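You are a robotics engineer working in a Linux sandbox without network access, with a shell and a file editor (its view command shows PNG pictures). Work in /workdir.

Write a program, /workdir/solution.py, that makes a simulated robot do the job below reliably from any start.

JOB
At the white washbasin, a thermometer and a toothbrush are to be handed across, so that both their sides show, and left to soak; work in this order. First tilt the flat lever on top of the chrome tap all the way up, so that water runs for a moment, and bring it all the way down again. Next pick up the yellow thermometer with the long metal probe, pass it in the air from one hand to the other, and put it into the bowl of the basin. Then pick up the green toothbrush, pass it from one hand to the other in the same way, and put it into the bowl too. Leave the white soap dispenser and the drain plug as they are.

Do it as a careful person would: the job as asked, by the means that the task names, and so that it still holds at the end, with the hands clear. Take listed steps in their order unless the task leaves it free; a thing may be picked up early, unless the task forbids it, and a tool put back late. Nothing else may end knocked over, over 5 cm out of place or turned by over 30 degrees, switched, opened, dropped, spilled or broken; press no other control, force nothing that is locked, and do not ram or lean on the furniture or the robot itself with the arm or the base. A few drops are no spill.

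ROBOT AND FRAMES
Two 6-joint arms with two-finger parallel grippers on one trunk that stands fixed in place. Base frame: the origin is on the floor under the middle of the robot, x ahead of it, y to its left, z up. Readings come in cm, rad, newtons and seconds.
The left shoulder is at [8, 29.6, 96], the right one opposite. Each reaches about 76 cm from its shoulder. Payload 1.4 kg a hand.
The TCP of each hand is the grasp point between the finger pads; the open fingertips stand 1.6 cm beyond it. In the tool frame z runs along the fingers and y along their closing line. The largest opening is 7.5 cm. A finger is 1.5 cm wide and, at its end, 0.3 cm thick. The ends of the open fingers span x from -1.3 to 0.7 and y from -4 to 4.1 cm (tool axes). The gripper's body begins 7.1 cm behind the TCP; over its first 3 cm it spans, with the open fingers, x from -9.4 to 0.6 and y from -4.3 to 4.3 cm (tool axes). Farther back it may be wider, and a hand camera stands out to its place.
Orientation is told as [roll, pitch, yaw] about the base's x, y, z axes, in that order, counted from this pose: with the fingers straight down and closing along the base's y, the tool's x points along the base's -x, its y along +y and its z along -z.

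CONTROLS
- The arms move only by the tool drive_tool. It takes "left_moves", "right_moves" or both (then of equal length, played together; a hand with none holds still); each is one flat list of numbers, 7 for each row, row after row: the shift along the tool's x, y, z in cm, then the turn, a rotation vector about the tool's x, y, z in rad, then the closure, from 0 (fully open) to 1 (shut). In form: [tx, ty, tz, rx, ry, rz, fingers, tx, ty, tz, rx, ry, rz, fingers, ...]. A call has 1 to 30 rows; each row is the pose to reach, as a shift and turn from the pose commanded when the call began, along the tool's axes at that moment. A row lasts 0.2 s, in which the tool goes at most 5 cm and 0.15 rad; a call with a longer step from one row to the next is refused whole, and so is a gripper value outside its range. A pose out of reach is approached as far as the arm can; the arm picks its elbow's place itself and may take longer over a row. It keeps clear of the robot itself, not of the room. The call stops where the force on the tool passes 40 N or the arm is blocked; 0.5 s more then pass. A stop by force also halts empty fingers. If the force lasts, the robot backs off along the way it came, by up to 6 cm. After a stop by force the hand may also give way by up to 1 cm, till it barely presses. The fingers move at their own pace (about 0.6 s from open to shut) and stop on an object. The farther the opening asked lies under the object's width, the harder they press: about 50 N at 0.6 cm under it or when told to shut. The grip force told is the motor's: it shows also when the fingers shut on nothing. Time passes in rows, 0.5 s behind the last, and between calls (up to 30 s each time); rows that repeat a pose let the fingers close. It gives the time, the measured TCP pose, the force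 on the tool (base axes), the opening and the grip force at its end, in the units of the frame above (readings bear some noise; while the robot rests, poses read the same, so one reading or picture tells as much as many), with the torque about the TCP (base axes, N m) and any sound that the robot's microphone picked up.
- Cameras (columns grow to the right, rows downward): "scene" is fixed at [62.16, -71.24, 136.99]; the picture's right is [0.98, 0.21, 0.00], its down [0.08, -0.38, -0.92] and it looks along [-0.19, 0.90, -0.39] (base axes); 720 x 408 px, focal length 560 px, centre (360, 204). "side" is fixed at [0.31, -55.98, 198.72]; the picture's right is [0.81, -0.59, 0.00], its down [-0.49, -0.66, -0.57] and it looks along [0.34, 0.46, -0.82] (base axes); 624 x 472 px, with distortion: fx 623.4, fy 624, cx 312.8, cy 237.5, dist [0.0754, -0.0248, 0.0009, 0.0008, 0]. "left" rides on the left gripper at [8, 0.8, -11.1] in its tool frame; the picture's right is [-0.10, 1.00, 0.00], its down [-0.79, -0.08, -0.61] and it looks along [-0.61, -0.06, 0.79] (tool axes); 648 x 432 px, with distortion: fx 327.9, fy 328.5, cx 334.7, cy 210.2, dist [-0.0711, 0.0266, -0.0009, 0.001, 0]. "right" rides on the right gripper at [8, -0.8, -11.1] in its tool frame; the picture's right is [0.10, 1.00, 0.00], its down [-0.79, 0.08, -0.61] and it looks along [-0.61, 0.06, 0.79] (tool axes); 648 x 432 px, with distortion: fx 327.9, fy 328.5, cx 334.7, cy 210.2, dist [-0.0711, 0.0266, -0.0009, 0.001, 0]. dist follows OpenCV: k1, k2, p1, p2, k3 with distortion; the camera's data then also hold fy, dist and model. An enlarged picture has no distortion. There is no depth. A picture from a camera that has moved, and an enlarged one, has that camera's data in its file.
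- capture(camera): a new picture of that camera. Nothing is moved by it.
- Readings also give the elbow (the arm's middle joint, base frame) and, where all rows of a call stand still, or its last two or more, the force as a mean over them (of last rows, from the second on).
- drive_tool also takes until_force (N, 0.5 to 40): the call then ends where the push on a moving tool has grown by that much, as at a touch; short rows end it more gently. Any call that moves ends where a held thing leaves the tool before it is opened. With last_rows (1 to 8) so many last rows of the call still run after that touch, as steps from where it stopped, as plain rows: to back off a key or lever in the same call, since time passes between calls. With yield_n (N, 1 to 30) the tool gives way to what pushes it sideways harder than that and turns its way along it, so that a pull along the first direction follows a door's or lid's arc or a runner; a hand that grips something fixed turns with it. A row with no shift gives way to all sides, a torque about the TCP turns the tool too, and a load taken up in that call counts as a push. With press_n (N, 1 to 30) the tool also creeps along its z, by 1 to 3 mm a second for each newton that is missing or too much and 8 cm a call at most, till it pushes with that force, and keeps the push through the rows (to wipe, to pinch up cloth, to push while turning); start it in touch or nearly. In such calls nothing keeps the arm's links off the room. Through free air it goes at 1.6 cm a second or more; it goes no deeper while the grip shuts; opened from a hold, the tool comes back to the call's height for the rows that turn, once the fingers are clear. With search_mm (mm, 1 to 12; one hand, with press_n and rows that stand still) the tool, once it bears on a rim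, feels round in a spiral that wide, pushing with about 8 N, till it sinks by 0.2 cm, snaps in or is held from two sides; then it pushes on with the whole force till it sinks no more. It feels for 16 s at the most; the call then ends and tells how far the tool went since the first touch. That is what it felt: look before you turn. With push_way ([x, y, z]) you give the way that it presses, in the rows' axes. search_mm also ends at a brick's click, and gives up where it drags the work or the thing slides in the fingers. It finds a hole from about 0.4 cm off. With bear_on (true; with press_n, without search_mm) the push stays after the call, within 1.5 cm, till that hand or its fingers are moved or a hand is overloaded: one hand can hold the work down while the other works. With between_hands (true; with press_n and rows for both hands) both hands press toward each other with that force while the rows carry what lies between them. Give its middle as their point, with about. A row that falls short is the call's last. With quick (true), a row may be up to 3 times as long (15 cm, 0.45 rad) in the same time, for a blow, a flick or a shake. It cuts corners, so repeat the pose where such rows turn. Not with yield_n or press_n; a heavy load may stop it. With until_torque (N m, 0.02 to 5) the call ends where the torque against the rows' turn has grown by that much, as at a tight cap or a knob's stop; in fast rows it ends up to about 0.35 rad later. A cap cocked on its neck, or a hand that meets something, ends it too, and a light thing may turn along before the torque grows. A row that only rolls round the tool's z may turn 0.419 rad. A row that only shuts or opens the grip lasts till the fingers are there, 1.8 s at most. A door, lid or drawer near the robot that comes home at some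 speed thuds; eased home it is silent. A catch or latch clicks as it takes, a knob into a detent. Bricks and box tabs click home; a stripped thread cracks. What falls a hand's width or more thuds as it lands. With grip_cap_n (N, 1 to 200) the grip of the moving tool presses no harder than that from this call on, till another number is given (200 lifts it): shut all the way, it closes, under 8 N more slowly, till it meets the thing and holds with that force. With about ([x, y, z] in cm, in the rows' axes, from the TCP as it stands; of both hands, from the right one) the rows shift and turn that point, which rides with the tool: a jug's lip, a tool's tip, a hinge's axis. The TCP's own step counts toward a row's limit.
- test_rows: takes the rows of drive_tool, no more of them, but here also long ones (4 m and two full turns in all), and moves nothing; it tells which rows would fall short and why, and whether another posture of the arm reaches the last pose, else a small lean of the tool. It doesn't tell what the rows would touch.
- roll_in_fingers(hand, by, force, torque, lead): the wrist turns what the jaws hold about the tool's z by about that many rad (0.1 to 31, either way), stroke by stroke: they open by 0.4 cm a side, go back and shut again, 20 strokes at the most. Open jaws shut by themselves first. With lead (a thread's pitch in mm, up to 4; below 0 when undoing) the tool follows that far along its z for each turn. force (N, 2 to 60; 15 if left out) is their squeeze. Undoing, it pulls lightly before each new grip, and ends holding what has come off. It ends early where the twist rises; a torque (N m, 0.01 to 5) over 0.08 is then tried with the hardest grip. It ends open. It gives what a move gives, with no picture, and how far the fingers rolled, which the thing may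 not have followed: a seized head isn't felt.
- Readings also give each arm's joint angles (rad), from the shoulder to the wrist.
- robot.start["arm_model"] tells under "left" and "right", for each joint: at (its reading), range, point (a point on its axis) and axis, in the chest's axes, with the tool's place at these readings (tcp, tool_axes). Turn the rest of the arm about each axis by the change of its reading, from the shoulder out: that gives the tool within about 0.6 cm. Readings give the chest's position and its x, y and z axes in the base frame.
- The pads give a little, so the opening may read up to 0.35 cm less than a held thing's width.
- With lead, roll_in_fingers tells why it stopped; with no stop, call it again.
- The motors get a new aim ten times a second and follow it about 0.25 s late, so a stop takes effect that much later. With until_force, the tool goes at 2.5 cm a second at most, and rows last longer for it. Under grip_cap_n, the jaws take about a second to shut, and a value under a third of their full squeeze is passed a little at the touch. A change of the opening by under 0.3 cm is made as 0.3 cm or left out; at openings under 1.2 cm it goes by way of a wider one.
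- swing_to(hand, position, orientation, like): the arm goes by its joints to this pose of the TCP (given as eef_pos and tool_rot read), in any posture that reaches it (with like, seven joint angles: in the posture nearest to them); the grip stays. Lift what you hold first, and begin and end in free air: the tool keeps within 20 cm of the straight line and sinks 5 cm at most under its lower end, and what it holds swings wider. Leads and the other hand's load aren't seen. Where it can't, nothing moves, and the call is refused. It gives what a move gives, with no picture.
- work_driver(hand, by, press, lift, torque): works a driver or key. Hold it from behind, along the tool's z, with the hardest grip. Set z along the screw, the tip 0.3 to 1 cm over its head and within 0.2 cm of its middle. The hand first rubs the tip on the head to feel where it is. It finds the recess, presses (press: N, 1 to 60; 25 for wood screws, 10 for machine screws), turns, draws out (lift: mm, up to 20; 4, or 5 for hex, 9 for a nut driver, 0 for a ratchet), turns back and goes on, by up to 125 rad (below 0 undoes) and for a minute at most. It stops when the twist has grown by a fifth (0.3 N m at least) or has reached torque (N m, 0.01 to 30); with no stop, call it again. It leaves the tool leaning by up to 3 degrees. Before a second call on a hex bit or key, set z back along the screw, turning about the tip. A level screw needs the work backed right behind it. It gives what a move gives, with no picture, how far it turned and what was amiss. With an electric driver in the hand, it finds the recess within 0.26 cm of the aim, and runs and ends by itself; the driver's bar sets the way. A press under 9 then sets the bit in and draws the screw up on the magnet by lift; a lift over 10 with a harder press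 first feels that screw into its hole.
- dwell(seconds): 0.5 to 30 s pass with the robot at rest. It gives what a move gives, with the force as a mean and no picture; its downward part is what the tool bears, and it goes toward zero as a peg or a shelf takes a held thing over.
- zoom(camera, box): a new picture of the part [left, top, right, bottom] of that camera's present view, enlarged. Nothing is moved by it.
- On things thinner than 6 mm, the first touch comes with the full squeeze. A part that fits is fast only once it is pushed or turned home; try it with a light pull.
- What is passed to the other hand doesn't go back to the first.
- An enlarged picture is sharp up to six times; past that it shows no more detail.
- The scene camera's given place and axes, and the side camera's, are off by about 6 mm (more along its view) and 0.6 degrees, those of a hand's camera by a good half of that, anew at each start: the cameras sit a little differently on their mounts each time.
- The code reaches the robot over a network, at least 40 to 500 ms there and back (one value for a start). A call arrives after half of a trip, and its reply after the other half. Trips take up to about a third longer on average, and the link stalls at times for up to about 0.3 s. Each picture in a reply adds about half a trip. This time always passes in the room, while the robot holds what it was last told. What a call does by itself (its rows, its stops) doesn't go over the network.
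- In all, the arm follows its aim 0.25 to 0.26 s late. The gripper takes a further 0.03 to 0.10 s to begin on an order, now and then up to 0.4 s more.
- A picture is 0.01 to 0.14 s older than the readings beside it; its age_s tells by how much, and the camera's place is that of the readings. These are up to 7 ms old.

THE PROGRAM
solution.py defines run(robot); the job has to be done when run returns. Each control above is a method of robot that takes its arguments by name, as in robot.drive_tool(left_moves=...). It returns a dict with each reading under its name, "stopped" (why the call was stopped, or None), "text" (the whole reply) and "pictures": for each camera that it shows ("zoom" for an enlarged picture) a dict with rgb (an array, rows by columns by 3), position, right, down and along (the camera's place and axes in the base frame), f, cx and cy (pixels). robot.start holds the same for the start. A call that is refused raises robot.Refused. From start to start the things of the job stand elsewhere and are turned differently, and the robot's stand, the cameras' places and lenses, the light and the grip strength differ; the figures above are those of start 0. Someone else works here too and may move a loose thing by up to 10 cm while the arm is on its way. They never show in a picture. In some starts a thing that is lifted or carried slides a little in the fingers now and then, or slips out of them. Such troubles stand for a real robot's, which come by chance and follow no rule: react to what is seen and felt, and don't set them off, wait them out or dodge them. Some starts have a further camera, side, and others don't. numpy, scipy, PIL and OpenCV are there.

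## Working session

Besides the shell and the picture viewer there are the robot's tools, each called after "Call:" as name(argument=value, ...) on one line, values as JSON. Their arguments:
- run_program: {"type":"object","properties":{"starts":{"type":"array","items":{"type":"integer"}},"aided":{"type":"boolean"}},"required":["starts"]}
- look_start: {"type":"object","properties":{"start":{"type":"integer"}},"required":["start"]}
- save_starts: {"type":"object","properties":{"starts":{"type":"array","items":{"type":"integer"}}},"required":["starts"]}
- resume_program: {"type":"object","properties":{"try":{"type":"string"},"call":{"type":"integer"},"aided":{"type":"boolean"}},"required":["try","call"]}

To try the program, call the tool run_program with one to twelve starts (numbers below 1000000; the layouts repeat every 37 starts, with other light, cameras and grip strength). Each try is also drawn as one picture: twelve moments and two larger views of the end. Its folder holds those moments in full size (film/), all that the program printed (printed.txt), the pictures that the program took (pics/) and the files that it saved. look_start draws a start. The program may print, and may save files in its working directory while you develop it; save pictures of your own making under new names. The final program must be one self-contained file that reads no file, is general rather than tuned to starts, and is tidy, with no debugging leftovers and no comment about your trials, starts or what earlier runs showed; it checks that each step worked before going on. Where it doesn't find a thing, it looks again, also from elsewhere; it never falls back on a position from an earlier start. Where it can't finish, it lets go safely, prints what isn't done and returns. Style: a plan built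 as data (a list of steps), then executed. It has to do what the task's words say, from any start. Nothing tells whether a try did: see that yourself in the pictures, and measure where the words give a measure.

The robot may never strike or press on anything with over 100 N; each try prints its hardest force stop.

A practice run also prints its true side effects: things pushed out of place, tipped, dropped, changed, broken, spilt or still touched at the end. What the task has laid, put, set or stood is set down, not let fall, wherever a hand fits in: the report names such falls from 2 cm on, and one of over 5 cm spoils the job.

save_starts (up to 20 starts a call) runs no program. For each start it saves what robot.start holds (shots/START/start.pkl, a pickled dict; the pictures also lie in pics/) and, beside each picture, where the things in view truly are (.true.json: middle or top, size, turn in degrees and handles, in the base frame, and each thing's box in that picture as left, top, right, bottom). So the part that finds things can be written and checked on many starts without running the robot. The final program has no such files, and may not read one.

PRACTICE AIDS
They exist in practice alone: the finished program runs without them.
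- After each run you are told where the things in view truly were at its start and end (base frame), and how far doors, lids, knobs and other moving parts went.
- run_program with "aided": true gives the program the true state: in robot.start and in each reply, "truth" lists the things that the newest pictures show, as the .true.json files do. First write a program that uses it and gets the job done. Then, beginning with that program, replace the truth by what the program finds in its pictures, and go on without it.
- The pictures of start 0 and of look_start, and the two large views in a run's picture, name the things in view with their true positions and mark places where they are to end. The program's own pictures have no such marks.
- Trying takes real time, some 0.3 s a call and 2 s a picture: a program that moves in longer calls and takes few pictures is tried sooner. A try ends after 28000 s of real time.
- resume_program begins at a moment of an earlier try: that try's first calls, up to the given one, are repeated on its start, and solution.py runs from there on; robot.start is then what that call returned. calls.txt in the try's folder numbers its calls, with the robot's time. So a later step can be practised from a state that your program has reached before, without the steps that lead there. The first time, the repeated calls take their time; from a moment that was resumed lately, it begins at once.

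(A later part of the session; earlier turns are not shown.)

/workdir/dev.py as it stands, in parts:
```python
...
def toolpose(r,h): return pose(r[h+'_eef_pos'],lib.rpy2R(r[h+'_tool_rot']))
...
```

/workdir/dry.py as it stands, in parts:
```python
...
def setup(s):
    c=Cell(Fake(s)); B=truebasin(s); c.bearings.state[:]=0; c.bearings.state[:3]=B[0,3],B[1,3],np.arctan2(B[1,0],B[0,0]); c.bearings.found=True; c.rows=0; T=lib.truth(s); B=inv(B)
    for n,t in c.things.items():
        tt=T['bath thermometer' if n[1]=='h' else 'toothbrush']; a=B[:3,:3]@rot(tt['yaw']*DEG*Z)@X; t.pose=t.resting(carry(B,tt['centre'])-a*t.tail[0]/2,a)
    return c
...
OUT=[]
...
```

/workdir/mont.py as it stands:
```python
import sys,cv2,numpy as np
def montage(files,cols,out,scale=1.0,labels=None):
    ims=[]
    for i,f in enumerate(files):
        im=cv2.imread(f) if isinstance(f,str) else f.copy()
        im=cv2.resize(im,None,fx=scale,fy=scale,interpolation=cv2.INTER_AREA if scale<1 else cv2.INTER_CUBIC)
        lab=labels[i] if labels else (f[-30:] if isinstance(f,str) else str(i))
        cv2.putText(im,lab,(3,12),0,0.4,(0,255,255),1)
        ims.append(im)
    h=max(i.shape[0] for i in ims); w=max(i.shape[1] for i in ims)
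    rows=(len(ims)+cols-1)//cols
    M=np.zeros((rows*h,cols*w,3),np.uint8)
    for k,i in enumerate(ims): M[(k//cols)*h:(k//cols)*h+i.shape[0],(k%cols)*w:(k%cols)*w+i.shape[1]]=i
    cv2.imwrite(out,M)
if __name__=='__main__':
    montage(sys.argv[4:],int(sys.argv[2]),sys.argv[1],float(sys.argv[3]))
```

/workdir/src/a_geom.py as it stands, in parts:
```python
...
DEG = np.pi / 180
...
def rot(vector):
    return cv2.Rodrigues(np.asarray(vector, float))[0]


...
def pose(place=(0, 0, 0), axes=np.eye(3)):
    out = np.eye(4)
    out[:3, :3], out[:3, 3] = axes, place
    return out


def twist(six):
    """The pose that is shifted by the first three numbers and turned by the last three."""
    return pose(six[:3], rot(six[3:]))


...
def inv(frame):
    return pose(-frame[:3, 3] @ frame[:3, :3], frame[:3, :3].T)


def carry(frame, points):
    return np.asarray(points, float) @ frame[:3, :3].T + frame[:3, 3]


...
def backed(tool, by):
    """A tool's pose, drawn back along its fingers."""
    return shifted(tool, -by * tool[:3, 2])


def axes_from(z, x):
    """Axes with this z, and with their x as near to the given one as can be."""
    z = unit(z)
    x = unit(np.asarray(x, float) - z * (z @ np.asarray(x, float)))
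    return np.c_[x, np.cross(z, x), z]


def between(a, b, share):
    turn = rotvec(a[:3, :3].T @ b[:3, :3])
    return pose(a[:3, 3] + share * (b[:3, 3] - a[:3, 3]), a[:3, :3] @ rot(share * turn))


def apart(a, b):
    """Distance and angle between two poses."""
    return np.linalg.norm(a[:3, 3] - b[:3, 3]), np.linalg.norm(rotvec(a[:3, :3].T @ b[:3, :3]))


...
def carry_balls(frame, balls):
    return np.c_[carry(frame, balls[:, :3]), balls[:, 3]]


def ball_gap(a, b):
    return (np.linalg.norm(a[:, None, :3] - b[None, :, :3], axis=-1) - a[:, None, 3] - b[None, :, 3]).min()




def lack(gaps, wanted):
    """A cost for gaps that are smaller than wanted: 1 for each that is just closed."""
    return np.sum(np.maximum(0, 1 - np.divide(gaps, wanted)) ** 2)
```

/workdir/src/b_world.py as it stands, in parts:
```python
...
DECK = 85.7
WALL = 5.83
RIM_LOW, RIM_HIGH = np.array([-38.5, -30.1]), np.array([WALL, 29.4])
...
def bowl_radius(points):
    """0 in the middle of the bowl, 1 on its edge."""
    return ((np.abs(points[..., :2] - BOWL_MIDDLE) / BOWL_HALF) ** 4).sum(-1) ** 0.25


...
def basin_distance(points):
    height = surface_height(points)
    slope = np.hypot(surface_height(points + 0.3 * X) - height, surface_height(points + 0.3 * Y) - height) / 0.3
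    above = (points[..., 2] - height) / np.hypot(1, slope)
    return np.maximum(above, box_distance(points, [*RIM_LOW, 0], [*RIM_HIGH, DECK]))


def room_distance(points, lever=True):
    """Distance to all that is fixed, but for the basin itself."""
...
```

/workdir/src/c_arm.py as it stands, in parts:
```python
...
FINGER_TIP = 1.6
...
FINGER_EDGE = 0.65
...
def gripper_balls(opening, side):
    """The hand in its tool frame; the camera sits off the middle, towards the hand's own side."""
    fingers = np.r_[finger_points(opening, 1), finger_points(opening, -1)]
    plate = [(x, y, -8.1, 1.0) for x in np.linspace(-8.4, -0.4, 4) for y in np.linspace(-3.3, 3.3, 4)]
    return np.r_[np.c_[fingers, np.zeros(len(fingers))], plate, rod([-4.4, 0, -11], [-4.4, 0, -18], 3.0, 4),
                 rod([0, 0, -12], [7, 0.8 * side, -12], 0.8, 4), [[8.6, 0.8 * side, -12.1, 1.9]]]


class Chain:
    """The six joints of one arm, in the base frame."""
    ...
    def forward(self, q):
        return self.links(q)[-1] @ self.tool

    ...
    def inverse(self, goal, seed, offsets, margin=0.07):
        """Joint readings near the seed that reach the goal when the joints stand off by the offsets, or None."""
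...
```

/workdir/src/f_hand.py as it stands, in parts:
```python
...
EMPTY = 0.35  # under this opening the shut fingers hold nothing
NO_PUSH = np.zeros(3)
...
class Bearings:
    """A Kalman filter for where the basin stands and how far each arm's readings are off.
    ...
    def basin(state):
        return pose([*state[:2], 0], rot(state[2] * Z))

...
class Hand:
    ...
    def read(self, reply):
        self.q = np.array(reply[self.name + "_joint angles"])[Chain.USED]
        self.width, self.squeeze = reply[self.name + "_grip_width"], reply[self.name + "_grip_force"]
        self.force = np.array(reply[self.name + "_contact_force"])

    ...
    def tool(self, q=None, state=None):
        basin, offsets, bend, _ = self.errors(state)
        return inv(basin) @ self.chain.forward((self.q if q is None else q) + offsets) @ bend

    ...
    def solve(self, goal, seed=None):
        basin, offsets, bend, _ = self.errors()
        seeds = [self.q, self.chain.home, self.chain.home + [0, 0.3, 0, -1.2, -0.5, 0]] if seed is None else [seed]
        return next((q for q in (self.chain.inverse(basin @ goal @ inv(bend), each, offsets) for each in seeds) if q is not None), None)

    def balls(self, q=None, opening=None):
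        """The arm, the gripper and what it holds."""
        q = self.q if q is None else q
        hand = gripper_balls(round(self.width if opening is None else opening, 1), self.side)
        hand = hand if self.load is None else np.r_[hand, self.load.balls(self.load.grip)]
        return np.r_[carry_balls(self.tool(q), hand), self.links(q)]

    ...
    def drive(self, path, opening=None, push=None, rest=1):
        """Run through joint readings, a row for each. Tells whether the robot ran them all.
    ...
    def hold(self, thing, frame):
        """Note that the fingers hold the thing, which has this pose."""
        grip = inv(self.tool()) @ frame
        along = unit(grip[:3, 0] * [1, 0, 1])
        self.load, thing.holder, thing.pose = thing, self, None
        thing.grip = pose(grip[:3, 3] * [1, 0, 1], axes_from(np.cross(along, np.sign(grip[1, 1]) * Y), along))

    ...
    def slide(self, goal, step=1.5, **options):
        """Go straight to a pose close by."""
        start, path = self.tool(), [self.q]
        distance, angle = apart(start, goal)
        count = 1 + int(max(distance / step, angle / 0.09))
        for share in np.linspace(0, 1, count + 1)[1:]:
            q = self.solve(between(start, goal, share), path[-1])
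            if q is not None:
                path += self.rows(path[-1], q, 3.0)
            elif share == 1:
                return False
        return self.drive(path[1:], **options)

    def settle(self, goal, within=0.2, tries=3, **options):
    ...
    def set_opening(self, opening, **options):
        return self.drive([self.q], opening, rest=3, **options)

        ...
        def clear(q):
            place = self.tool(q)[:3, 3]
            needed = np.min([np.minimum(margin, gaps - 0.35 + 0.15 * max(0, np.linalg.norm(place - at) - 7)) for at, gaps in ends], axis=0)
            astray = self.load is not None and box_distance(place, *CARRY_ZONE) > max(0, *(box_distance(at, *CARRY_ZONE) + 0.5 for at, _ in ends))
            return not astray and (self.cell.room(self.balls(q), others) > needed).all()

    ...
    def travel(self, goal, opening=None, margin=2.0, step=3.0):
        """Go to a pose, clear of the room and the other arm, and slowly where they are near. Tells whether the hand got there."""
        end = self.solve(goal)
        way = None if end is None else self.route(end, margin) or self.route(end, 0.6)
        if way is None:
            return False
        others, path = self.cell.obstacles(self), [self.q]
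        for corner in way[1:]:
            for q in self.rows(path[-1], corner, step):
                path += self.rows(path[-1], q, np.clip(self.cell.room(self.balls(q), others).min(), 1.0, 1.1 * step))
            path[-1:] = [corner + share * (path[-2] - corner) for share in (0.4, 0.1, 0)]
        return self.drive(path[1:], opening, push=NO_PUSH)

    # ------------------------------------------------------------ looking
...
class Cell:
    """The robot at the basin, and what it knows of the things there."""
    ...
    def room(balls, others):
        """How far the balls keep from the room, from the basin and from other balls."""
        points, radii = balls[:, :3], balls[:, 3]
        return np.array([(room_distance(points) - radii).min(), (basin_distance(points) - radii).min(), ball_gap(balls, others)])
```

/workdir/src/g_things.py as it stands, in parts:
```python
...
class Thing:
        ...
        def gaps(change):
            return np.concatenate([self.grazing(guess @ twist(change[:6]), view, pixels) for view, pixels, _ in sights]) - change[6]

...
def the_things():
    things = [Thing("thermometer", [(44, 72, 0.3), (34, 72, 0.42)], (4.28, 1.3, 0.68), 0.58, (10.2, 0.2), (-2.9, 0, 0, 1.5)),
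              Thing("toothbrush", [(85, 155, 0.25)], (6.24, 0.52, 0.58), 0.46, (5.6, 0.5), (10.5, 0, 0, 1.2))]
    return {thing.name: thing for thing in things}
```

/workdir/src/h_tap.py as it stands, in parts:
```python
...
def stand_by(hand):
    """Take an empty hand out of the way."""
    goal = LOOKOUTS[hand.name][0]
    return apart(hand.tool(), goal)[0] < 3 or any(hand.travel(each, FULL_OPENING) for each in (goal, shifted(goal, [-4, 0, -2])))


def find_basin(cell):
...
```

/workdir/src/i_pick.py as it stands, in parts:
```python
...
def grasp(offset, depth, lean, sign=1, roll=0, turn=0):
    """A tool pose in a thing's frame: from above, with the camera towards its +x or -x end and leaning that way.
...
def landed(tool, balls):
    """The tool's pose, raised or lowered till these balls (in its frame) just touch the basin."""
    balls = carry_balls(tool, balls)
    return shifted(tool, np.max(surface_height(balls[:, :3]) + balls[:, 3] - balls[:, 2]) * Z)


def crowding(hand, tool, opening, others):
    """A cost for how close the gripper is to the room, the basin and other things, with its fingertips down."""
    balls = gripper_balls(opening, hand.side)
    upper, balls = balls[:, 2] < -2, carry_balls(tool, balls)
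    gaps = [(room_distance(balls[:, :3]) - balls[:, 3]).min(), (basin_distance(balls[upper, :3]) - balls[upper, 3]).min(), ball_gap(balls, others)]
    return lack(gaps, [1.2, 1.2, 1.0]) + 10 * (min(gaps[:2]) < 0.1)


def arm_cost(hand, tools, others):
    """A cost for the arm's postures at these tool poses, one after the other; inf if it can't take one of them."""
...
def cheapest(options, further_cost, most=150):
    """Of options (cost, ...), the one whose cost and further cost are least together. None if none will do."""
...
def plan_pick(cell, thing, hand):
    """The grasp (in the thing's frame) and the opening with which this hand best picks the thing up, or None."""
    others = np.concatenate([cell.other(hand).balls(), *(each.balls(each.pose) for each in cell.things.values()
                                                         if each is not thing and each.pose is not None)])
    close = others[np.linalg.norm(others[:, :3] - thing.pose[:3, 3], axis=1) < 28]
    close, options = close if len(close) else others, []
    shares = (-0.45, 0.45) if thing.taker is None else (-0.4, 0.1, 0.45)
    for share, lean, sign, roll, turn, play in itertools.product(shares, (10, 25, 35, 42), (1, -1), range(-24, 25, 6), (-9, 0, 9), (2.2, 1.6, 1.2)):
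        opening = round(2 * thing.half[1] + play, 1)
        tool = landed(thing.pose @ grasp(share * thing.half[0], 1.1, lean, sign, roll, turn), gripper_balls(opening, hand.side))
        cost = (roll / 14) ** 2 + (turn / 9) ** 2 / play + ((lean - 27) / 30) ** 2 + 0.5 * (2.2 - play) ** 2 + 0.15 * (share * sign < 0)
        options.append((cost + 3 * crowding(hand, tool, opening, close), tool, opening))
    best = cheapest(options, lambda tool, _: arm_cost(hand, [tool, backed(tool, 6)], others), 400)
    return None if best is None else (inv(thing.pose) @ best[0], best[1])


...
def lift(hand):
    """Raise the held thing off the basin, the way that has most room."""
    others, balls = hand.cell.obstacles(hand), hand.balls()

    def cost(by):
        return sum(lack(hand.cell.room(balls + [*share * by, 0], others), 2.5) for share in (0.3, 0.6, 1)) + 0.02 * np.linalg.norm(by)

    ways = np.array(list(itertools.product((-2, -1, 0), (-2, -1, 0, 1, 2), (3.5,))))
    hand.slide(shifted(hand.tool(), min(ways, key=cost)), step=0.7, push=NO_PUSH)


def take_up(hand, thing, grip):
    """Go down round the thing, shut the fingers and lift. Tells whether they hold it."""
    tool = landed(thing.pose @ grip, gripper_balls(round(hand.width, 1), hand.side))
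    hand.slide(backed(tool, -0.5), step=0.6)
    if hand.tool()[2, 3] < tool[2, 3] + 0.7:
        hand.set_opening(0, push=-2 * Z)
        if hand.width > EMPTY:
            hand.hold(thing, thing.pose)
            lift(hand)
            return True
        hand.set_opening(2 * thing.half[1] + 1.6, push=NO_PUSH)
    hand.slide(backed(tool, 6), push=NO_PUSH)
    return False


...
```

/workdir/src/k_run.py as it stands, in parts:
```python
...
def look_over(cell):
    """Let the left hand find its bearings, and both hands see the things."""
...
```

```bash
cd /workdir && cat > t28.py <<'E'
"""t28.py RUN HAND CALL: clearance along the commanded rows of one call"""
from dev import *
import sys
run=sys.argv[1]; h=sys.argv[2]; want=int(sys.argv[3]); s=int(run.split('start')[1])
LOG,V=pickle.load(open(run+'/dev.pkl','rb')); st=pickle.load(open(f'shots/{s%37}/start.pkl','rb')); cmd=toolpose(st,h)
ch=Chain(st['arm_model'][h],pose(st['chest position'],np.array(st['chest axes']).T)); first=3 if h=='left' else 18; th=the_things(); side=1 if h=='left' else -1
q=np.array(st[h+'_joint angles'])[Chain.USED]
for i,(c,arg,r,state,_) in enumerate(LOG):
    if h+'_moves' in arg:
        rows=np.reshape(arg[h+'_moves'],(-1,7))
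        if i+1==want:
            v=[d for d in V if d['call']<want][-1]; Bp=Bearings.basin(state); own=state[first:first+15]
            lying=np.concatenate([th[n].balls(p) for n,(p,_) in v['things'].items() if p is not None])
            for row in rows:
                q=ch.inverse(cmd@twist(row[:6]),q,0,0); T=inv(Bp)@ch.forward(q+own[:6])@twist(own[6:12])
                g=carry_balls(T,gripper_balls(round(7.5*(1-row[6]),1),side)); l=carry_balls(inv(Bp),ch.balls(q+own[:6]))
                d=np.linalg.norm(g[:,None,:3]-lying[None,:,:3],axis=-1)-g[:,None,3]-lying[None,:,3]; k=np.unravel_index(d.argmin(),d.shape)[0]
                print(T[:3,3],'z',T[:3,2],'hand',Cell.room(g,lying),'links',Cell.room(l,lying),gripper_balls(round(7.5*(1-row[6]),1),side)[k])
        cmd=cmd@twist(rows[-1,:6]); q=np.array(r[h+'_joint angles'])[Chain.USED]
        if r['stopped']: cmd=toolpose(r,h)
E
python3 t28.py runs/011_start64 left 54
```

```text
[-14.94  11.58  91.68] z [-0.33 -0.94 -0.06] hand [ 7.74 -0.14  0.23] links [6.84 4.02 8.49] [-9.4   6.45 -5.8   0.  ]
[-14.59  11.24  91.63] z [-0.3  -0.95 -0.1 ] hand [7.65 0.41 0.21] links [6.74 5.01 9.06] [-9.4   6.45 -5.8   0.  ]
[-14.25  11.02  91.57] z [-0.28 -0.95 -0.14] hand [7.31 0.98 0.14] links [6.67 6.06 9.67] [-6.89  6.45 -7.2   0.  ]
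[-13.92  10.91  91.48] z [-0.26 -0.95 -0.18] hand [7.08 1.33 0.54] links [ 6.63  7.15 10.32] [-6.89  6.45 -5.8   0.  ]
[-13.54  10.93  91.39] z [-0.23 -0.95 -0.22] hand [6.97 1.7  1.11] links [ 6.56  8.27 11.  ] [-6.89  6.45 -5.8   0.  ]
[-13.14  11.08  91.29] z [-0.21 -0.94 -0.26] hand [6.74 1.95 1.61] links [ 6.49  9.42 11.7 ] [-4.38  6.45 -5.8   0.  ]
[-12.76  11.35  91.2 ] z [-0.19 -0.93 -0.3 ] hand [6.31 2.02 1.77] links [ 6.45 10.58 12.41] [-4.38  6.45 -5.8   0.  ]
[-12.4   11.75  91.11] z [-0.16 -0.92 -0.35] hand [5.93 2.1  2.26] links [ 6.43 11.76 13.14] [-4.38  6.45 -5.8   0.  ]
[-12.05  12.28  91.04] z [-0.14 -0.91 -0.39] hand [5.62 2.02 2.4 ] links [ 6.44 12.94 13.87] [-1.86  6.45 -5.8   0.  ]
[-11.72  12.94  90.99] z [-0.12 -0.89 -0.44] hand [5.36 2.46 2.63] links [ 6.47 14.14 14.61] [-1.86  6.45 -5.8   0.  ]
[-11.41  13.72  90.97] z [-0.1  -0.87 -0.48] hand [5.17 2.79 2.91] links [ 6.53 15.33 15.35] [ 0.65  6.45 -5.8   0.  ]
[-11.11  14.62  90.99] z [-0.08 -0.85 -0.52] hand [5.05 2.88 3.11] links [ 6.61 16.53 16.09] [ 0.65  6.05 -5.    0.  ]
[-10.84  15.65  91.04] z [-0.07 -0.82 -0.57] hand [4.99 2.75 3.09] links [ 6.72 17.73 16.84] [-1.8   4.25  0.4   0.  ]
[-10.58  16.79  91.15] z [-0.05 -0.79 -0.61] hand [4.99 2.49 2.83] links [ 6.85 18.47 17.6 ] [-0.65  4.05  1.6   0.  ]
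[-10.34  18.04  91.3 ] z [-0.03 -0.76 -0.65] hand [5.07 2.22 2.64] links [ 7.01 19.19 18.36] [-0.65  4.05  1.6   0.  ]
[-10.12  19.4   91.52] z [-0.02 -0.73 -0.69] hand [5.21 2.64 2.43] links [ 7.19 19.89 19.13] [0.65 4.05 1.6  0.  ]
[-9.92 20.85 91.8 ] z [-0.   -0.69 -0.72] hand [5.41 3.13 2.62] links [ 7.39 20.59 19.91] [0.65 4.05 1.6  0.  ]
[-9.74 22.39 92.14] z [ 0.01 -0.65 -0.76] hand [5.67 3.7  3.64] links [ 6.99 21.28 20.69] [0.65 4.05 1.6  0.  ]
[-9.57 24.02 92.55] z [ 0.02 -0.61 -0.79] hand [5.99 4.34 4.94] links [ 6.33 21.96 21.49] [-0.65  4.05  1.6   0.  ]
[-9.43 25.72 93.04] z [ 0.04 -0.56 -0.83] hand [6.38 5.06 6.46] links [ 5.78 22.64 22.31] [-0.65  3.75  1.6   0.  ]
[-9.31 27.49 93.6 ] z [ 0.05 -0.52 -0.85] hand [6.83 5.83 8.12] links [ 5.21 23.31 23.13] [-0.65  3.75  1.6   0.  ]
[-9.2  29.31 94.22] z [ 0.06 -0.47 -0.88] hand [7.34 6.69 9.89] links [ 4.67 23.96 23.98] [-0.65  3.75  1.6   0.  ]
[-9.11 31.18 94.92] z [ 0.07 -0.42 -0.9 ] hand [ 7.92  7.52 11.73] links [ 4.18 24.61 24.85] [-0.65  3.75  1.6   0.  ]
[-9.05 33.08 95.69] z [ 0.08 -0.37 -0.93] hand [ 8.23  8.72 13.64] links [ 3.73 25.26 25.74] [-0.65  3.75  1.6   0.  ]
[-9.01 34.24 96.19] z [ 0.09 -0.34 -0.94] hand [ 8.18  9.56 14.8 ] links [ 3.5  25.66 26.28] [-0.65  3.75  1.6   0.  ]
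[-9.   34.82 96.45] z [ 0.09 -0.32 -0.94] hand [ 8.18 10.02 15.39] links [ 3.38 25.86 26.56] [-0.65  3.75  1.6   0.  ]
[-9.   35.02 96.53] z [ 0.09 -0.32 -0.94] hand [ 8.19 10.18 15.58] links [ 3.35 25.93 26.65] [-0.65  3.75  1.6   0.  ]
[-9.   35.02 96.53] z [ 0.09 -0.32 -0.94] hand [ 8.19 10.18 15.58] links [ 3.35 25.93 26.65] [-0.65  3.75  1.6   0.  ]
```

```bash
cd /workdir && cat dry.py; python3 - <<'E'
import pickle,glob,numpy as np
np.set_printoptions(precision=2,suppress=True,linewidth=200)
st=pickle.load(open('shots/0/start.pkl','rb')); R=np.array(st['arm_model']['right']['range'])[[0,1,3,4,5,6]]; print(R.T)
for run in sorted(glob.glob('runs/011*'))[:7]:
    LOG,V=pickle.load(open(run+'/dev.pkl','rb'))
    for d in V:
        if d['hand']=='right' and d.get('fit') and d['width']>5:
            r=[l[2] for l in LOG[:d['call']] if 'right_joint angles' in l[2]][-1]
            if d['call']!=getattr(np,'last',0)+2: print(run[5:],d['call'],d['tool'][:3,3],np.array(r['right_joint angles'])[[0,1,3,4,5,6]],np.array(r['left_joint angles'])[[0,1,3,4,5,6]])
            np.last=d['call']
E
```

```text
exec(open("/workdir/dev.py").read())
import sys
class Fake:
    class Refused(Exception): pass
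    def __init__(s,n): s.start=pickle.load(open(f'shots/{n}/start.pkl','rb'))
def drive(self,path,opening=None,push=None,rest=1):
    self.q=self.aim=list(path)[-1]; self.cell.rows+=len(list(path))
    if opening is not None: self.opening=opening; self.width=opening if opening>0 else self.cell.w
    return True
Hand.drive=drive
def survey(hand): return list(hand.cell.things.values())
def check_grip(hand,at_basin=True): return True
Hand.look=lambda self,at_basin=True:None
Thing.fit=lambda self,g,s,v:(g,1)
Cell.call=lambda *a,**k:None
def setup(s):
    c=Cell(Fake(s)); B=truebasin(s); c.bearings.state[:]=0; c.bearings.state[:3]=B[0,3],B[1,3],np.arctan2(B[1,0],B[0,0]); c.bearings.found=True; c.rows=0; T=lib.truth(s); B=inv(B)
    for n,t in c.things.items():
        tt=T['bath thermometer' if n[1]=='h' else 'toothbrush']; a=B[:3,:3]@rot(tt['yaw']*DEG*Z)@X; t.pose=t.resting(carry(B,tt['centre'])-a*t.tail[0]/2,a)
    return c
def desc(g): return f'off {g[0,3]:4.1f} sg {np.sign(g[0,0]):+.0f} lean {np.arcsin(abs(g[0,2]))/DEG:.0f} roll {np.arcsin(g[2,1])/DEG:3.0f} turn {np.arcsin(g[0,1])/DEG:.0f}'
OUT=[]
def spy(n,f):
    old=globals()[n]
    def g(*a):
        t0=time.time(); r=old(*a); OUT.append(f'{n[5:]} {time.time()-t0:.1f}s '+('None' if r is None else f(r,*a))); return r
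    globals()[n]=g
spy('plan_pick',lambda r,c,t,h:f'{h.name[0]} {t.pose[:2,3].round(1)} {desc(r[0])} w{r[1]}')
spy('plan_pass',lambda r,c,t:f'{r[0][:3,3].round()} l{r[1]}')
spy('plan_lay',lambda r,c,h:f'{carry(r,h.load.tail[0]/2*X).round(1)} {np.arctan2(r[1,0],r[0,0])/DEG:.0f} f{lowered(h,r)[1]:.1f}')
_t=Hand.travel
def travel(self,goal,*a,**k):
    r=_t(self,goal,*a,**k)
    if not r: OUT.append(f'FAIL {self.name} {goal[:3,3].round()} ik={self.solve(goal) is not None}')
    return r
Hand.travel=travel
def job(c,names=None):
    for n in names or c.things:
        c.w=2*c.things[n].half[1]
        try: pick_up(c,n); pass_across(c,n); lay_in_bowl(c,n)
        except Stuck as e: OUT.append('STUCK '+str(e))
        print('   ',' | '.join(OUT)); OUT.clear()
if __name__=='__main__':
  for s in map(int,sys.argv[1:]):
    c=setup(s); print(s); find_basin(c); look_over(c); job(c,os.environ.get('N','').split()); stand_back(c)
[[-2.58 -1.54  0.03 -1.54  0.03 -2.06]
 [ 3.02  2.06  3.05  1.54  3.11  2.06]]
011_start37 43 [-29.47   6.08  94.44] [-0.12  0.64  2.35 -1.48  0.35  1.61] [ 0.48  0.9   1.68 -1.04  0.91  1.59]
011_start37 78 [-26.45  -0.99  95.31] [-0.17  0.75  2.02 -1.27  0.33  1.61] [ 0.56  0.9   1.66 -1.02  1.    1.56]
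011_start39 39 [-27.06   0.08  93.82] [-0.09  0.67  2.23 -1.25  0.41  1.55] [ 0.55  0.79  1.96 -1.15  1.15  1.62]
011_start39 71 [-26.27  -1.18  94.88] [-0.1   0.67  2.15 -1.19  0.4   1.55] [ 0.58  0.78  1.96 -1.14  1.21  1.62]
011_start39 74 [-23.41  -1.43  94.97] [-0.05  0.77  1.97 -1.13  0.34  1.56] [ 0.58  0.78  1.96 -1.14  1.21  1.62]
011_start40 41 [-25.84  -2.24  93.85] [-0.09  0.76  2.09 -1.32  0.4   1.59] [ 0.6   0.73  2.01 -1.14  1.34  1.64]
011_start40 44 [-22.84  -1.94  93.75] [-0.03  0.84  1.98 -1.36  0.45  1.65] [ 0.6   0.73  2.01 -1.14  1.34  1.64]
011_start40 77 [-26.83  -1.39  95.02] [-0.09  0.69  2.19 -1.33  0.45  1.54] [ 0.59  0.74  2.02 -1.22  1.24  1.61]
011_start40 82 [-20.35  -0.03  94.66] [ 0.04  0.84  1.94 -1.31  0.5   1.64] [ 0.59  0.74  2.02 -1.22  1.24  1.61]
011_start46 41 [-29.17  -0.87  94.65] [-0.17  0.66  2.29 -1.44  0.31  1.63] [ 0.59  0.79  1.91 -1.1   1.04  1.58]
011_start46 71 [-26.17  -1.18  94.97] [-0.11  0.7   2.19 -1.41  0.35  1.64] [ 0.61  0.74  2.01 -1.19  1.27  1.55]
011_start47 39 [-25.37  -2.29  94.21] [-0.1   0.74  2.09 -1.28  0.36  1.65] [ 0.53  0.82  1.82 -1.04  0.97  1.59]
011_start47 71 [-26.67  -1.11  95.22] [-0.1   0.64  2.24 -1.33  0.45  1.59] [ 0.6   0.74  2.   -1.18  1.24  1.57]
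011_start48 36 [-27.09  -2.1   91.87] [-0.2   0.78  2.06 -1.25  0.31  1.49] [ 0.55  1.01  1.61 -1.06  0.93  1.57]
011_start48 66 [-26.2   -0.97  95.17] [-0.16  0.72  2.09 -1.38  0.36  1.6 ] [ 0.61  0.85  1.79 -1.1   1.23  1.53]
011_start49 37 [-26.93  -0.12  94.12] [-0.14  0.66  2.23 -1.3   0.57  1.56] [ 0.52  1.02  1.46 -0.88  0.85  1.5 ]
011_start49 67 [-27.48  -0.65  95.17] [-0.18  0.68  2.12 -1.22  0.39  1.52] [ 0.6   0.93  1.7  -1.03  1.21  1.49]
011_start49 70 [-23.84  -0.54  95.03] [-0.11  0.76  1.91 -1.07  0.34  1.49] [ 0.6   0.93  1.7  -1.04  1.21  1.49]
```

```bash
cd /workdir && cat > t29.py <<'E'
"""t29.py RUNS: the true place of a held thing in the holder's tool frame, call by call"""
from dev import *
import sys
for run in sys.argv[1:]:
    s=int(run.split('start')[1]); LOG,V=pickle.load(open(run+'/dev.pkl','rb')); st=pickle.load(open(f'shots/{s%37}/start.pkl','rb'))
    for h,first in (('left',3),('right',18)):
        ch=Chain(st['arm_model'][h],pose(st['chest position'],np.array(st['chest axes']).T)); own=LOG[-1][3][first:first+15]; line=[]
        for i,(c,a,r,state,_) in enumerate(LOG):
            if h+'_grip_force' not in r: continue
            if r[h+'_grip_force']>20 and r[h+'_grip_width']>0.3:
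                n='bath thermometer' if r[h+'_grip_width']>1.8 else 'toothbrush'; t=[t for t in r.get('truth') or [] if t['name']==n]
                if t:
                    T=ch.forward(np.array(r[h+'_joint angles'])[Chain.USED]+own[:6])@twist(own[6:12]); line.append((i+1,carry(inv(T),t[0]['centre'])))
            elif line:
                P=np.array([p for _,p in line]); d=np.linalg.norm(np.diff(P,axis=0),axis=1)
                if len(d) and d.max()>0.6: print(run[5:],h,n,[(line[k+1][0],np.diff(P,axis=0)[k].round(1).tolist()) for k in np.flatnonzero(d>0.6)])
                line=[]
E
python3 t29.py runs/011_* runs/010_* runs/009_*
```

```text
011_start37 right bath thermometer [(54, [0.3, 0.7, 0.1])]
011_start39 right toothbrush [(83, [-0.2, 0.5, 0.2])]
011_start40 left toothbrush [(74, [0.3, -0.1, 0.6])]
011_start40 right bath thermometer [(53, [-0.2, -0.2, 0.9])]
011_start40 right toothbrush [(89, [0.2, -0.5, 0.6])]
011_start46 left bath thermometer [(34, [-1.6, -0.6, -0.3])]
011_start46 left toothbrush [(68, [-1.1, -0.9, 0.1])]
011_start46 right bath thermometer [(52, [0.5, 1.3, -0.7])]
011_start46 right toothbrush [(82, [0.5, 1.4, -0.6])]
011_start47 right bath thermometer [(50, [0.3, 0.5, 0.1])]
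011_start48 left bath thermometer [(32, [-0.7, -0.6, 0.2])]
011_start48 left toothbrush [(63, [-0.5, -0.7, 0.3])]
011_start48 right bath thermometer [(47, [0.6, 1.3, -0.3])]
011_start48 right toothbrush [(77, [0.5, 1.2, -0.1])]
011_start49 left toothbrush [(64, [0.3, 0.5, -0.6])]
011_start55 right toothbrush [(80, [0.1, -0.1, 0.6])]
011_start60 left bath thermometer [(35, [-0.3, -0.4, 0.4])]
011_start60 left toothbrush [(76, [-0.1, 0.7, 0.6])]
011_start60 right bath thermometer [(57, [0.5, 0.8, 0.3])]
011_start60 right toothbrush [(92, [0.1, 0.6, 0.5])]
011_start64 right toothbrush [(88, [0.1, 0.4, 0.5])]
011_start72 left bath thermometer [(34, [-0.8, -0.6, -0.1])]
011_start72 left toothbrush [(66, [-0.6, -0.7, 0.0])]
011_start72 right toothbrush [(80, [0.2, -0.6, 0.2])]
010_start16 left bath thermometer [(47, [-1.7, -0.8, 0.2])]
010_start16 left toothbrush [(84, [-1.6, -0.7, 0.1])]
010_start16 right bath thermometer [(65, [0.6, 1.3, -1.1])]
010_start6 left bath thermometer [(34, [-1.3, -0.1, -0.3])]
010_start6 left toothbrush [(67, [-1.0, -0.0, -0.2])]
010_start6 right bath thermometer [(49, [0.3, 0.6, -0.9])]
010_start6 right toothbrush [(81, [0.3, 0.7, -0.9])]
009_start4 right bath thermometer [(49, [-0.1, -0.5, 0.7])]
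009_start4 right toothbrush [(86, [0.2, -0.7, 0.3]), (90, [-0.3, 0.2, -0.6])]
```

```bash
cd /workdir && cp -r src src_v1 && python3 - <<'E'
import re
def sub(f,a,b):
    s=open(f).read(); assert a in s,(f,a); open(f,'w').write(s.replace(a,b))
f='src/f_hand.py'
sub(f,'''        """Go straight to a pose close by."""
        start, path = self.tool(), [self.q]
        distance, angle = apart(start, goal)
        count = 1 + int(max(distance / step, angle / 0.09))
        for share in np.linspace(0, 1, count + 1)[1:]:
            q = self.solve(between(start, goal, share), path[-1])
            if q is not None:
                path += self.rows(path[-1], q, 3.0)
            elif share == 1:
                return False
        return self.drive(path[1:], **options)
''','''        """Go straight to a pose close by, or as far as the arm can. Tells whether it went all the way."""
        start, path, q = self.tool(), [self.q], None
        distance, angle = apart(start, goal)
        for share in np.linspace(0, 1, 2 + int(max(distance / step, angle / 0.09)))[1:]:
            q = self.solve(between(start, goal, share), path[-1])
            if q is not None:
                path += self.rows(path[-1], q, 3.0)
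        return len(path) > 1 and self.drive(path[1:], **options) and q is not None
''')
sub(f,'''        """Go to a pose, clear of the room and the other arm, and slowly where they are near. Tells whether the hand got there."""
        end = self.solve(goal)
''','''        """Go to a pose, clear of the room and the other arm, and slowly where they are near. Tells whether the hand got there.

        The fingers close on the way, but they open only at its end.
        """
        end, opening = self.solve(goal), self.opening if opening is None else opening
''')
sub(f,'''        return self.drive(path[1:], opening, push=NO_PUSH)
''','''        arrived = self.drive(path[1:], min(opening, self.opening), push=NO_PUSH)
        return arrived and (opening == self.opening or self.set_opening(opening))
''')
f='src/g_things.py'
sub(f,'(-2.9, 0, 0, 1.5)','(-2.9, 0, 0, 1.8)')
f='src/i_pick.py'
sub(f,'''    hand.slide(backed(tool, -0.5), step=0.6)
    if hand.tool()[2, 3] < tool[2, 3] + 0.7:
        hand.set_opening(0, push=-2 * Z)
        if hand.width > EMPTY:
            hand.hold(thing, thing.pose)
            lift(hand)
            return True
        hand.set_opening(2 * thing.half[1] + 1.6, push=NO_PUSH)
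''','''    opening, pinch = hand.opening, 2 * thing.half[1] - 0.7  # fingers that miss the thing stop before they have shoved it far
    hand.slide(backed(tool, -0.3), step=0.6)
    hand.drive([hand.q], push=-2.5 * Z, rest=2)
    if hand.tool()[2, 3] < tool[2, 3] + 0.8:
        hand.set_opening(pinch, push=-2.5 * Z)
        if hand.width > pinch + 0.3:
            hand.hold(thing, thing.pose)
            lift(hand)
            return True
        hand.set_opening(opening, push=NO_PUSH)
''')
sub(f,'''step=0.7, push=NO_PUSH)''','''step=0.7, opening=0, push=NO_PUSH)''')
E
cat > t30.py <<'E'
exec(open("/workdir/dry.py").read().split("if __name__")[0])
for s in map(int,sys.argv[1:]):
    c=setup(s); find_basin(c); look_over(c); t=c.things['thermometer']; OUT.clear()
    r=plan_pick(c,t,c.left)
    if r is None: print(s,None); continue
    T=t.pose@r[0]; b=carry_balls(T,gripper_balls(r[1],1)); g=room_distance(b[:,:3])-b[:,3]
    print(s,OUT[-1],'room',g.min().round(2),gripper_balls(r[1],1)[g.argmin()],'high tip',(r[1]*abs(T[2,1])).round(2))
E
python3 t30.py 0 2 3 6 9 10 11 16 19 24 27 35
```

```text
0 pick 1.4s l [ 1.6 13. ] off -1.5 sg +1 lean 25 roll  18 turn 0 w4.8 room 0.94 [ 0.65  5.1  -5.8   0.  ] high tip 1.48
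2 pick 1.2s l [2.  8.4] off  2.6 sg +1 lean 35 roll  12 turn 0 w4.2 room 1.18 [ 0.65  4.8  -5.8   0.  ] high tip 0.87
3 pick 1.3s l [1.8 6.8] off  2.5 sg +1 lean 33 roll  12 turn 9 w4.2 room 1.04 [-9.4  4.8 -5.8  0. ] high tip 0.87
6 pick 1.1s l [ 2.7 15.1] off -2.4 sg -1 lean 25 roll  18 turn -0 w3.8 room 0.84 [ 0.65  4.6  -5.8   0.  ] high tip 1.17
9 pick 1.1s l [ 2.6 20.9] off -2.4 sg -1 lean 25 roll  18 turn -0 w4.2 room 0.72 [ 0.65  4.8  -5.8   0.  ] high tip 1.3
10 pick 1.4s l [1.7 9.3] off -1.3 sg +1 lean 32 roll  18 turn 9 w4.8 room 1.11 [ 0.65  5.1  -5.8   0.  ] high tip 1.48
11 pick 1.6s l [ 2.1 26.6] off -2.4 sg -1 lean 25 roll  18 turn -0 w4.2 room 0.95 [ 0.65  4.8  -5.8   0.  ] high tip 1.3
16 pick 1.4s l [2.  7.6] off -1.2 sg +1 lean 39 roll  18 turn 9 w4.2 room 0.91 [ 0.65  4.8  -5.8   0.  ] high tip 1.3
19 pick 1.4s l [ 3.  16.8] off  1.5 sg -1 lean 22 roll  18 turn -9 w4.2 room 0.44 [0.65 2.4  1.6  0.  ] high tip 1.3
24 pick 1.2s l [ 3.3 13.7] off  2.6 sg +1 lean 35 roll  18 turn -0 w4.2 room 0.7 [-0.65  2.4   1.6   0.  ] high tip 1.3
27 pick 1.2s l [ 3.  22.6] off  1.5 sg -1 lean 22 roll  18 turn -9 w4.2 room 0.46 [0.65 2.4  1.6  0.  ] high tip 1.3
35 pick 1.1s l [ 1.6 10.1] off -1.3 sg +1 lean 32 roll  18 turn 9 w4.8 room 1.05 [ 0.65  5.1  -5.8   0.  ] high tip 1.48
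```

```bash
cd /workdir && python3 - <<'E'
def sub(f,a,b):
    s=open(f).read(); assert a in s,(f,a); open(f,'w').write(s.replace(a,b))
f='src/i_pick.py'
sub(f,'''    gaps = [(room_distance(balls[:, :3]) - balls[:, 3]).min(), (basin_distance(balls[upper, :3]) - balls[upper, 3]).min(), ball_gap(balls, others)]
    return lack(gaps, [1.2, 1.2, 1.0]) + 10 * (min(gaps[:2]) < 0.1)
''','''    gaps = [(room_distance(balls[:, :3]) - balls[:, 3]).min(), (basin_distance(balls[upper, :3]) - balls[upper, 3]).min()]
    return lack([*gaps, ball_gap(balls, others)], [0.9, 1.2, 1.0]) + 10 * (min(gaps) < 0.05)


def shallowness(thing, tool, opening):
    """0 where both fingertips come down to the thing's underside, 1 where one only just reaches its top."""
    corners = [[[x, y * opening / 2, FINGER_TIP] for x in (-FINGER_EDGE, FINGER_EDGE)] for y in (-1, 1)]
    return max(0, 0.5 + carry(inv(thing.pose) @ tool, corners)[..., 2].min(1).max() / (2 * thing.half[2]))
''')
sub(f,'''    for share, lean, sign, roll, turn, play in itertools.product(shares, (10, 25, 35, 42), (1, -1), range(-24, 25, 6), (-9, 0, 9), (2.2, 1.6, 1.2)):
        opening = round(2 * thing.half[1] + play, 1)
        tool = landed(thing.pose @ grasp(share * thing.half[0], 1.1, lean, sign, roll, turn), gripper_balls(opening, hand.side))
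        cost = (roll / 14) ** 2 + (turn / 9) ** 2 / play + ((lean - 27) / 30) ** 2 + 0.5 * (2.2 - play) ** 2 + 0.15 * (share * sign < 0)
        options.append((cost + 3 * crowding(hand, tool, opening, close), tool, opening))
    best = cheapest(options, lambda tool, _: arm_cost(hand, [tool, backed(tool, 6)], others), 400)
''','''    rolls = (0, 6, -6, 11, -11, 14, -14, 17, -17, 21, -21)
    for share, lean, sign, roll, turn, play in itertools.product(shares, (10, 22, 33, 42), (1, -1), rolls, (-9, 0, 9), (2.2, 1.6, 1.2)):
        opening = round(2 * thing.half[1] + play, 1)
        tool = landed(thing.pose @ grasp(share * thing.half[0], 1.1, lean, sign, roll, turn), gripper_balls(opening, hand.side))
        cost = (roll / 25) ** 2 + (turn / 9) ** 2 / play + ((lean - 27) / 30) ** 2 + 0.4 * (2.2 - play) ** 2 + 0.15 * (share * sign < 0)
        options.append((cost + 2.5 * shallowness(thing, tool, opening) ** 2 + 3 * crowding(hand, tool, opening, close), tool, opening))
    best = cheapest(options, lambda tool, _: arm_cost(hand, [backed(tool, by) for by in (-1.5, 6)], others), 400)
''')
E
sed -i 's/(r\[1\]\*abs(T\[2,1\])).round(2)/round(shallowness(t,T,r[1]),2)/' t30.py; python3 t30.py 0 2 3 6 9 10 11 16 19 24 27 35
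```

```text
0 pick 2.2s l [ 1.6 13. ] off -1.4 sg +1 lean 31 roll  11 turn 9 w4.2 room 0.64 [ 0.65  4.8  -5.8   0.  ] high tip 0.63
2 pick 1.9s l [2.  8.4] off  2.5 sg +1 lean 33 roll  11 turn 0 w4.2 room 0.94 [-9.4  4.8 -5.8  0. ] high tip 0.63
3 pick 2.0s l [1.8 6.8] off  2.5 sg +1 lean 31 roll  11 turn 9 w4.2 room 0.75 [-9.4  4.8 -5.8  0. ] high tip 0.63
6 pick 1.6s l [ 2.7 15.1] off -2.6 sg -1 lean 39 roll  14 turn -9 w4.2 room 0.76 [ 0.65  4.8  -5.8   0.  ] high tip 0.8
9 pick 1.7s l [ 2.6 20.9] off -2.6 sg -1 lean 39 roll  14 turn -9 w4.2 room 0.83 [ 0.65  4.8  -5.8   0.  ] high tip 0.8
10 pick 1.7s l [1.7 9.3] off -1.4 sg +1 lean 31 roll  11 turn 9 w4.2 room 0.66 [ 0.65  4.8  -5.8   0.  ] high tip 0.63
11 pick 2.2s l [ 2.1 26.6] off  1.5 sg -1 lean 22 roll  14 turn 0 w3.8 room 0.76 [ 0.65  4.6  -5.8   0.  ] high tip 0.73
16 pick 1.8s l [2.  7.6] off -1.2 sg +1 lean 39 roll  17 turn 9 w4.2 room 0.81 [ 0.65  4.8  -5.8   0.  ] high tip 0.97
19 pick 1.5s l [ 3.  16.8] off  1.4 sg -1 lean 30 roll  17 turn -9 w3.8 room 0.61 [0.65 2.2  1.6  0.  ] high tip 0.88
24 pick 1.6s l [ 3.3 13.7] off  2.7 sg +1 lean 42 roll  14 turn 0 w3.8 room 0.81 [-9.4  4.6 -5.8  0. ] high tip 0.73
27 pick 2.7s l [ 3.  22.6] off  1.6 sg -1 lean 19 roll  17 turn -9 w3.8 room 0.61 [ 0.65  4.6  -5.8   0.  ] high tip 0.88
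35 pick 2.9s l [ 1.6 10.1] off -1.2 sg +1 lean 39 roll  14 turn 9 w4.2 room 0.68 [ 0.65  4.8  -5.8   0.  ] high tip 0.8
```

```bash
cd /workdir && cat > t31.py <<'E'
exec(open("/workdir/dry.py").read().split("if __name__")[0])
rng=np.random.default_rng(int(sys.argv[1])); bad=0;n=0
for s in rng.choice(37,int(sys.argv[2]),replace=False):
    c=setup(s); find_basin(c); stand_by(c.left)
    for name,t in c.things.items():
        home=t.pose; other=[o for o in c.things.values() if o is not t and o.pose is not None]
        for k in range(2):
            for _ in range(1000):
                d=rng.uniform(2,10)*rot(rng.uniform(0,6.3)*Z)@X; way=rot(rng.uniform(-.35,.35)*Z)@home[:3,0]; mid=home[:3,3]+d
                f=pose([*mid[:2],DECK+t.half[2]],axes_from(Z,way)); b=t.balls(f); com=carry(f,t.tail[0]/3*X)
                g=min((room_distance(b[:,:3])-b[:,3]).min(),*[ball_gap(b,o.balls(o.pose)) for o in other],9)
                if g>0.3 and bowl_radius(com)>1.05 and bowl_radius(f[:3,3])>1.05 and (com[:2]<RIM_HIGH-1.5).all(): break
            t.pose=f; OUT.clear(); r=plan_pick(c,t,c.left); n+=1
            if r is None: r=plan_pick(c,t,c.right)
            if r is None or shallowness(t,t.pose@r[0],r[1])>.9: bad+=r is None; print(s,name[:5],f[:2,3].round(1),round(np.arctan2(way[1],way[0])/DEG),'gap',round(g,1),'wall',round((WALL-b[:,0]-b[:,3]).min(),1),OUT[-1],flush=True)
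        t.pose=None
print(bad,n)
E
python3 t31.py 0 16 > o1.txt & python3 t31.py 1 16 > o2.txt; wait; cat o1.txt o2.txt
```

```text
1 therm [3.8 6.2] 96 gap 0.4 wall 0.4 pick 1.6s None
1 64
18 therm [3.  9.5] 81 gap 0.3 wall 0.3 pick 1.5s l [3.  9.5] off -1.4 sg +1 lean 29 roll  21 turn 8 w3.8
31 therm [ 3.7 16.5] 93 gap 0.6 wall 0.6 pick 1.5s l [ 3.7 16.5] off  2.5 sg +1 lean 29 roll  21 turn 8 w3.8
0 64
```

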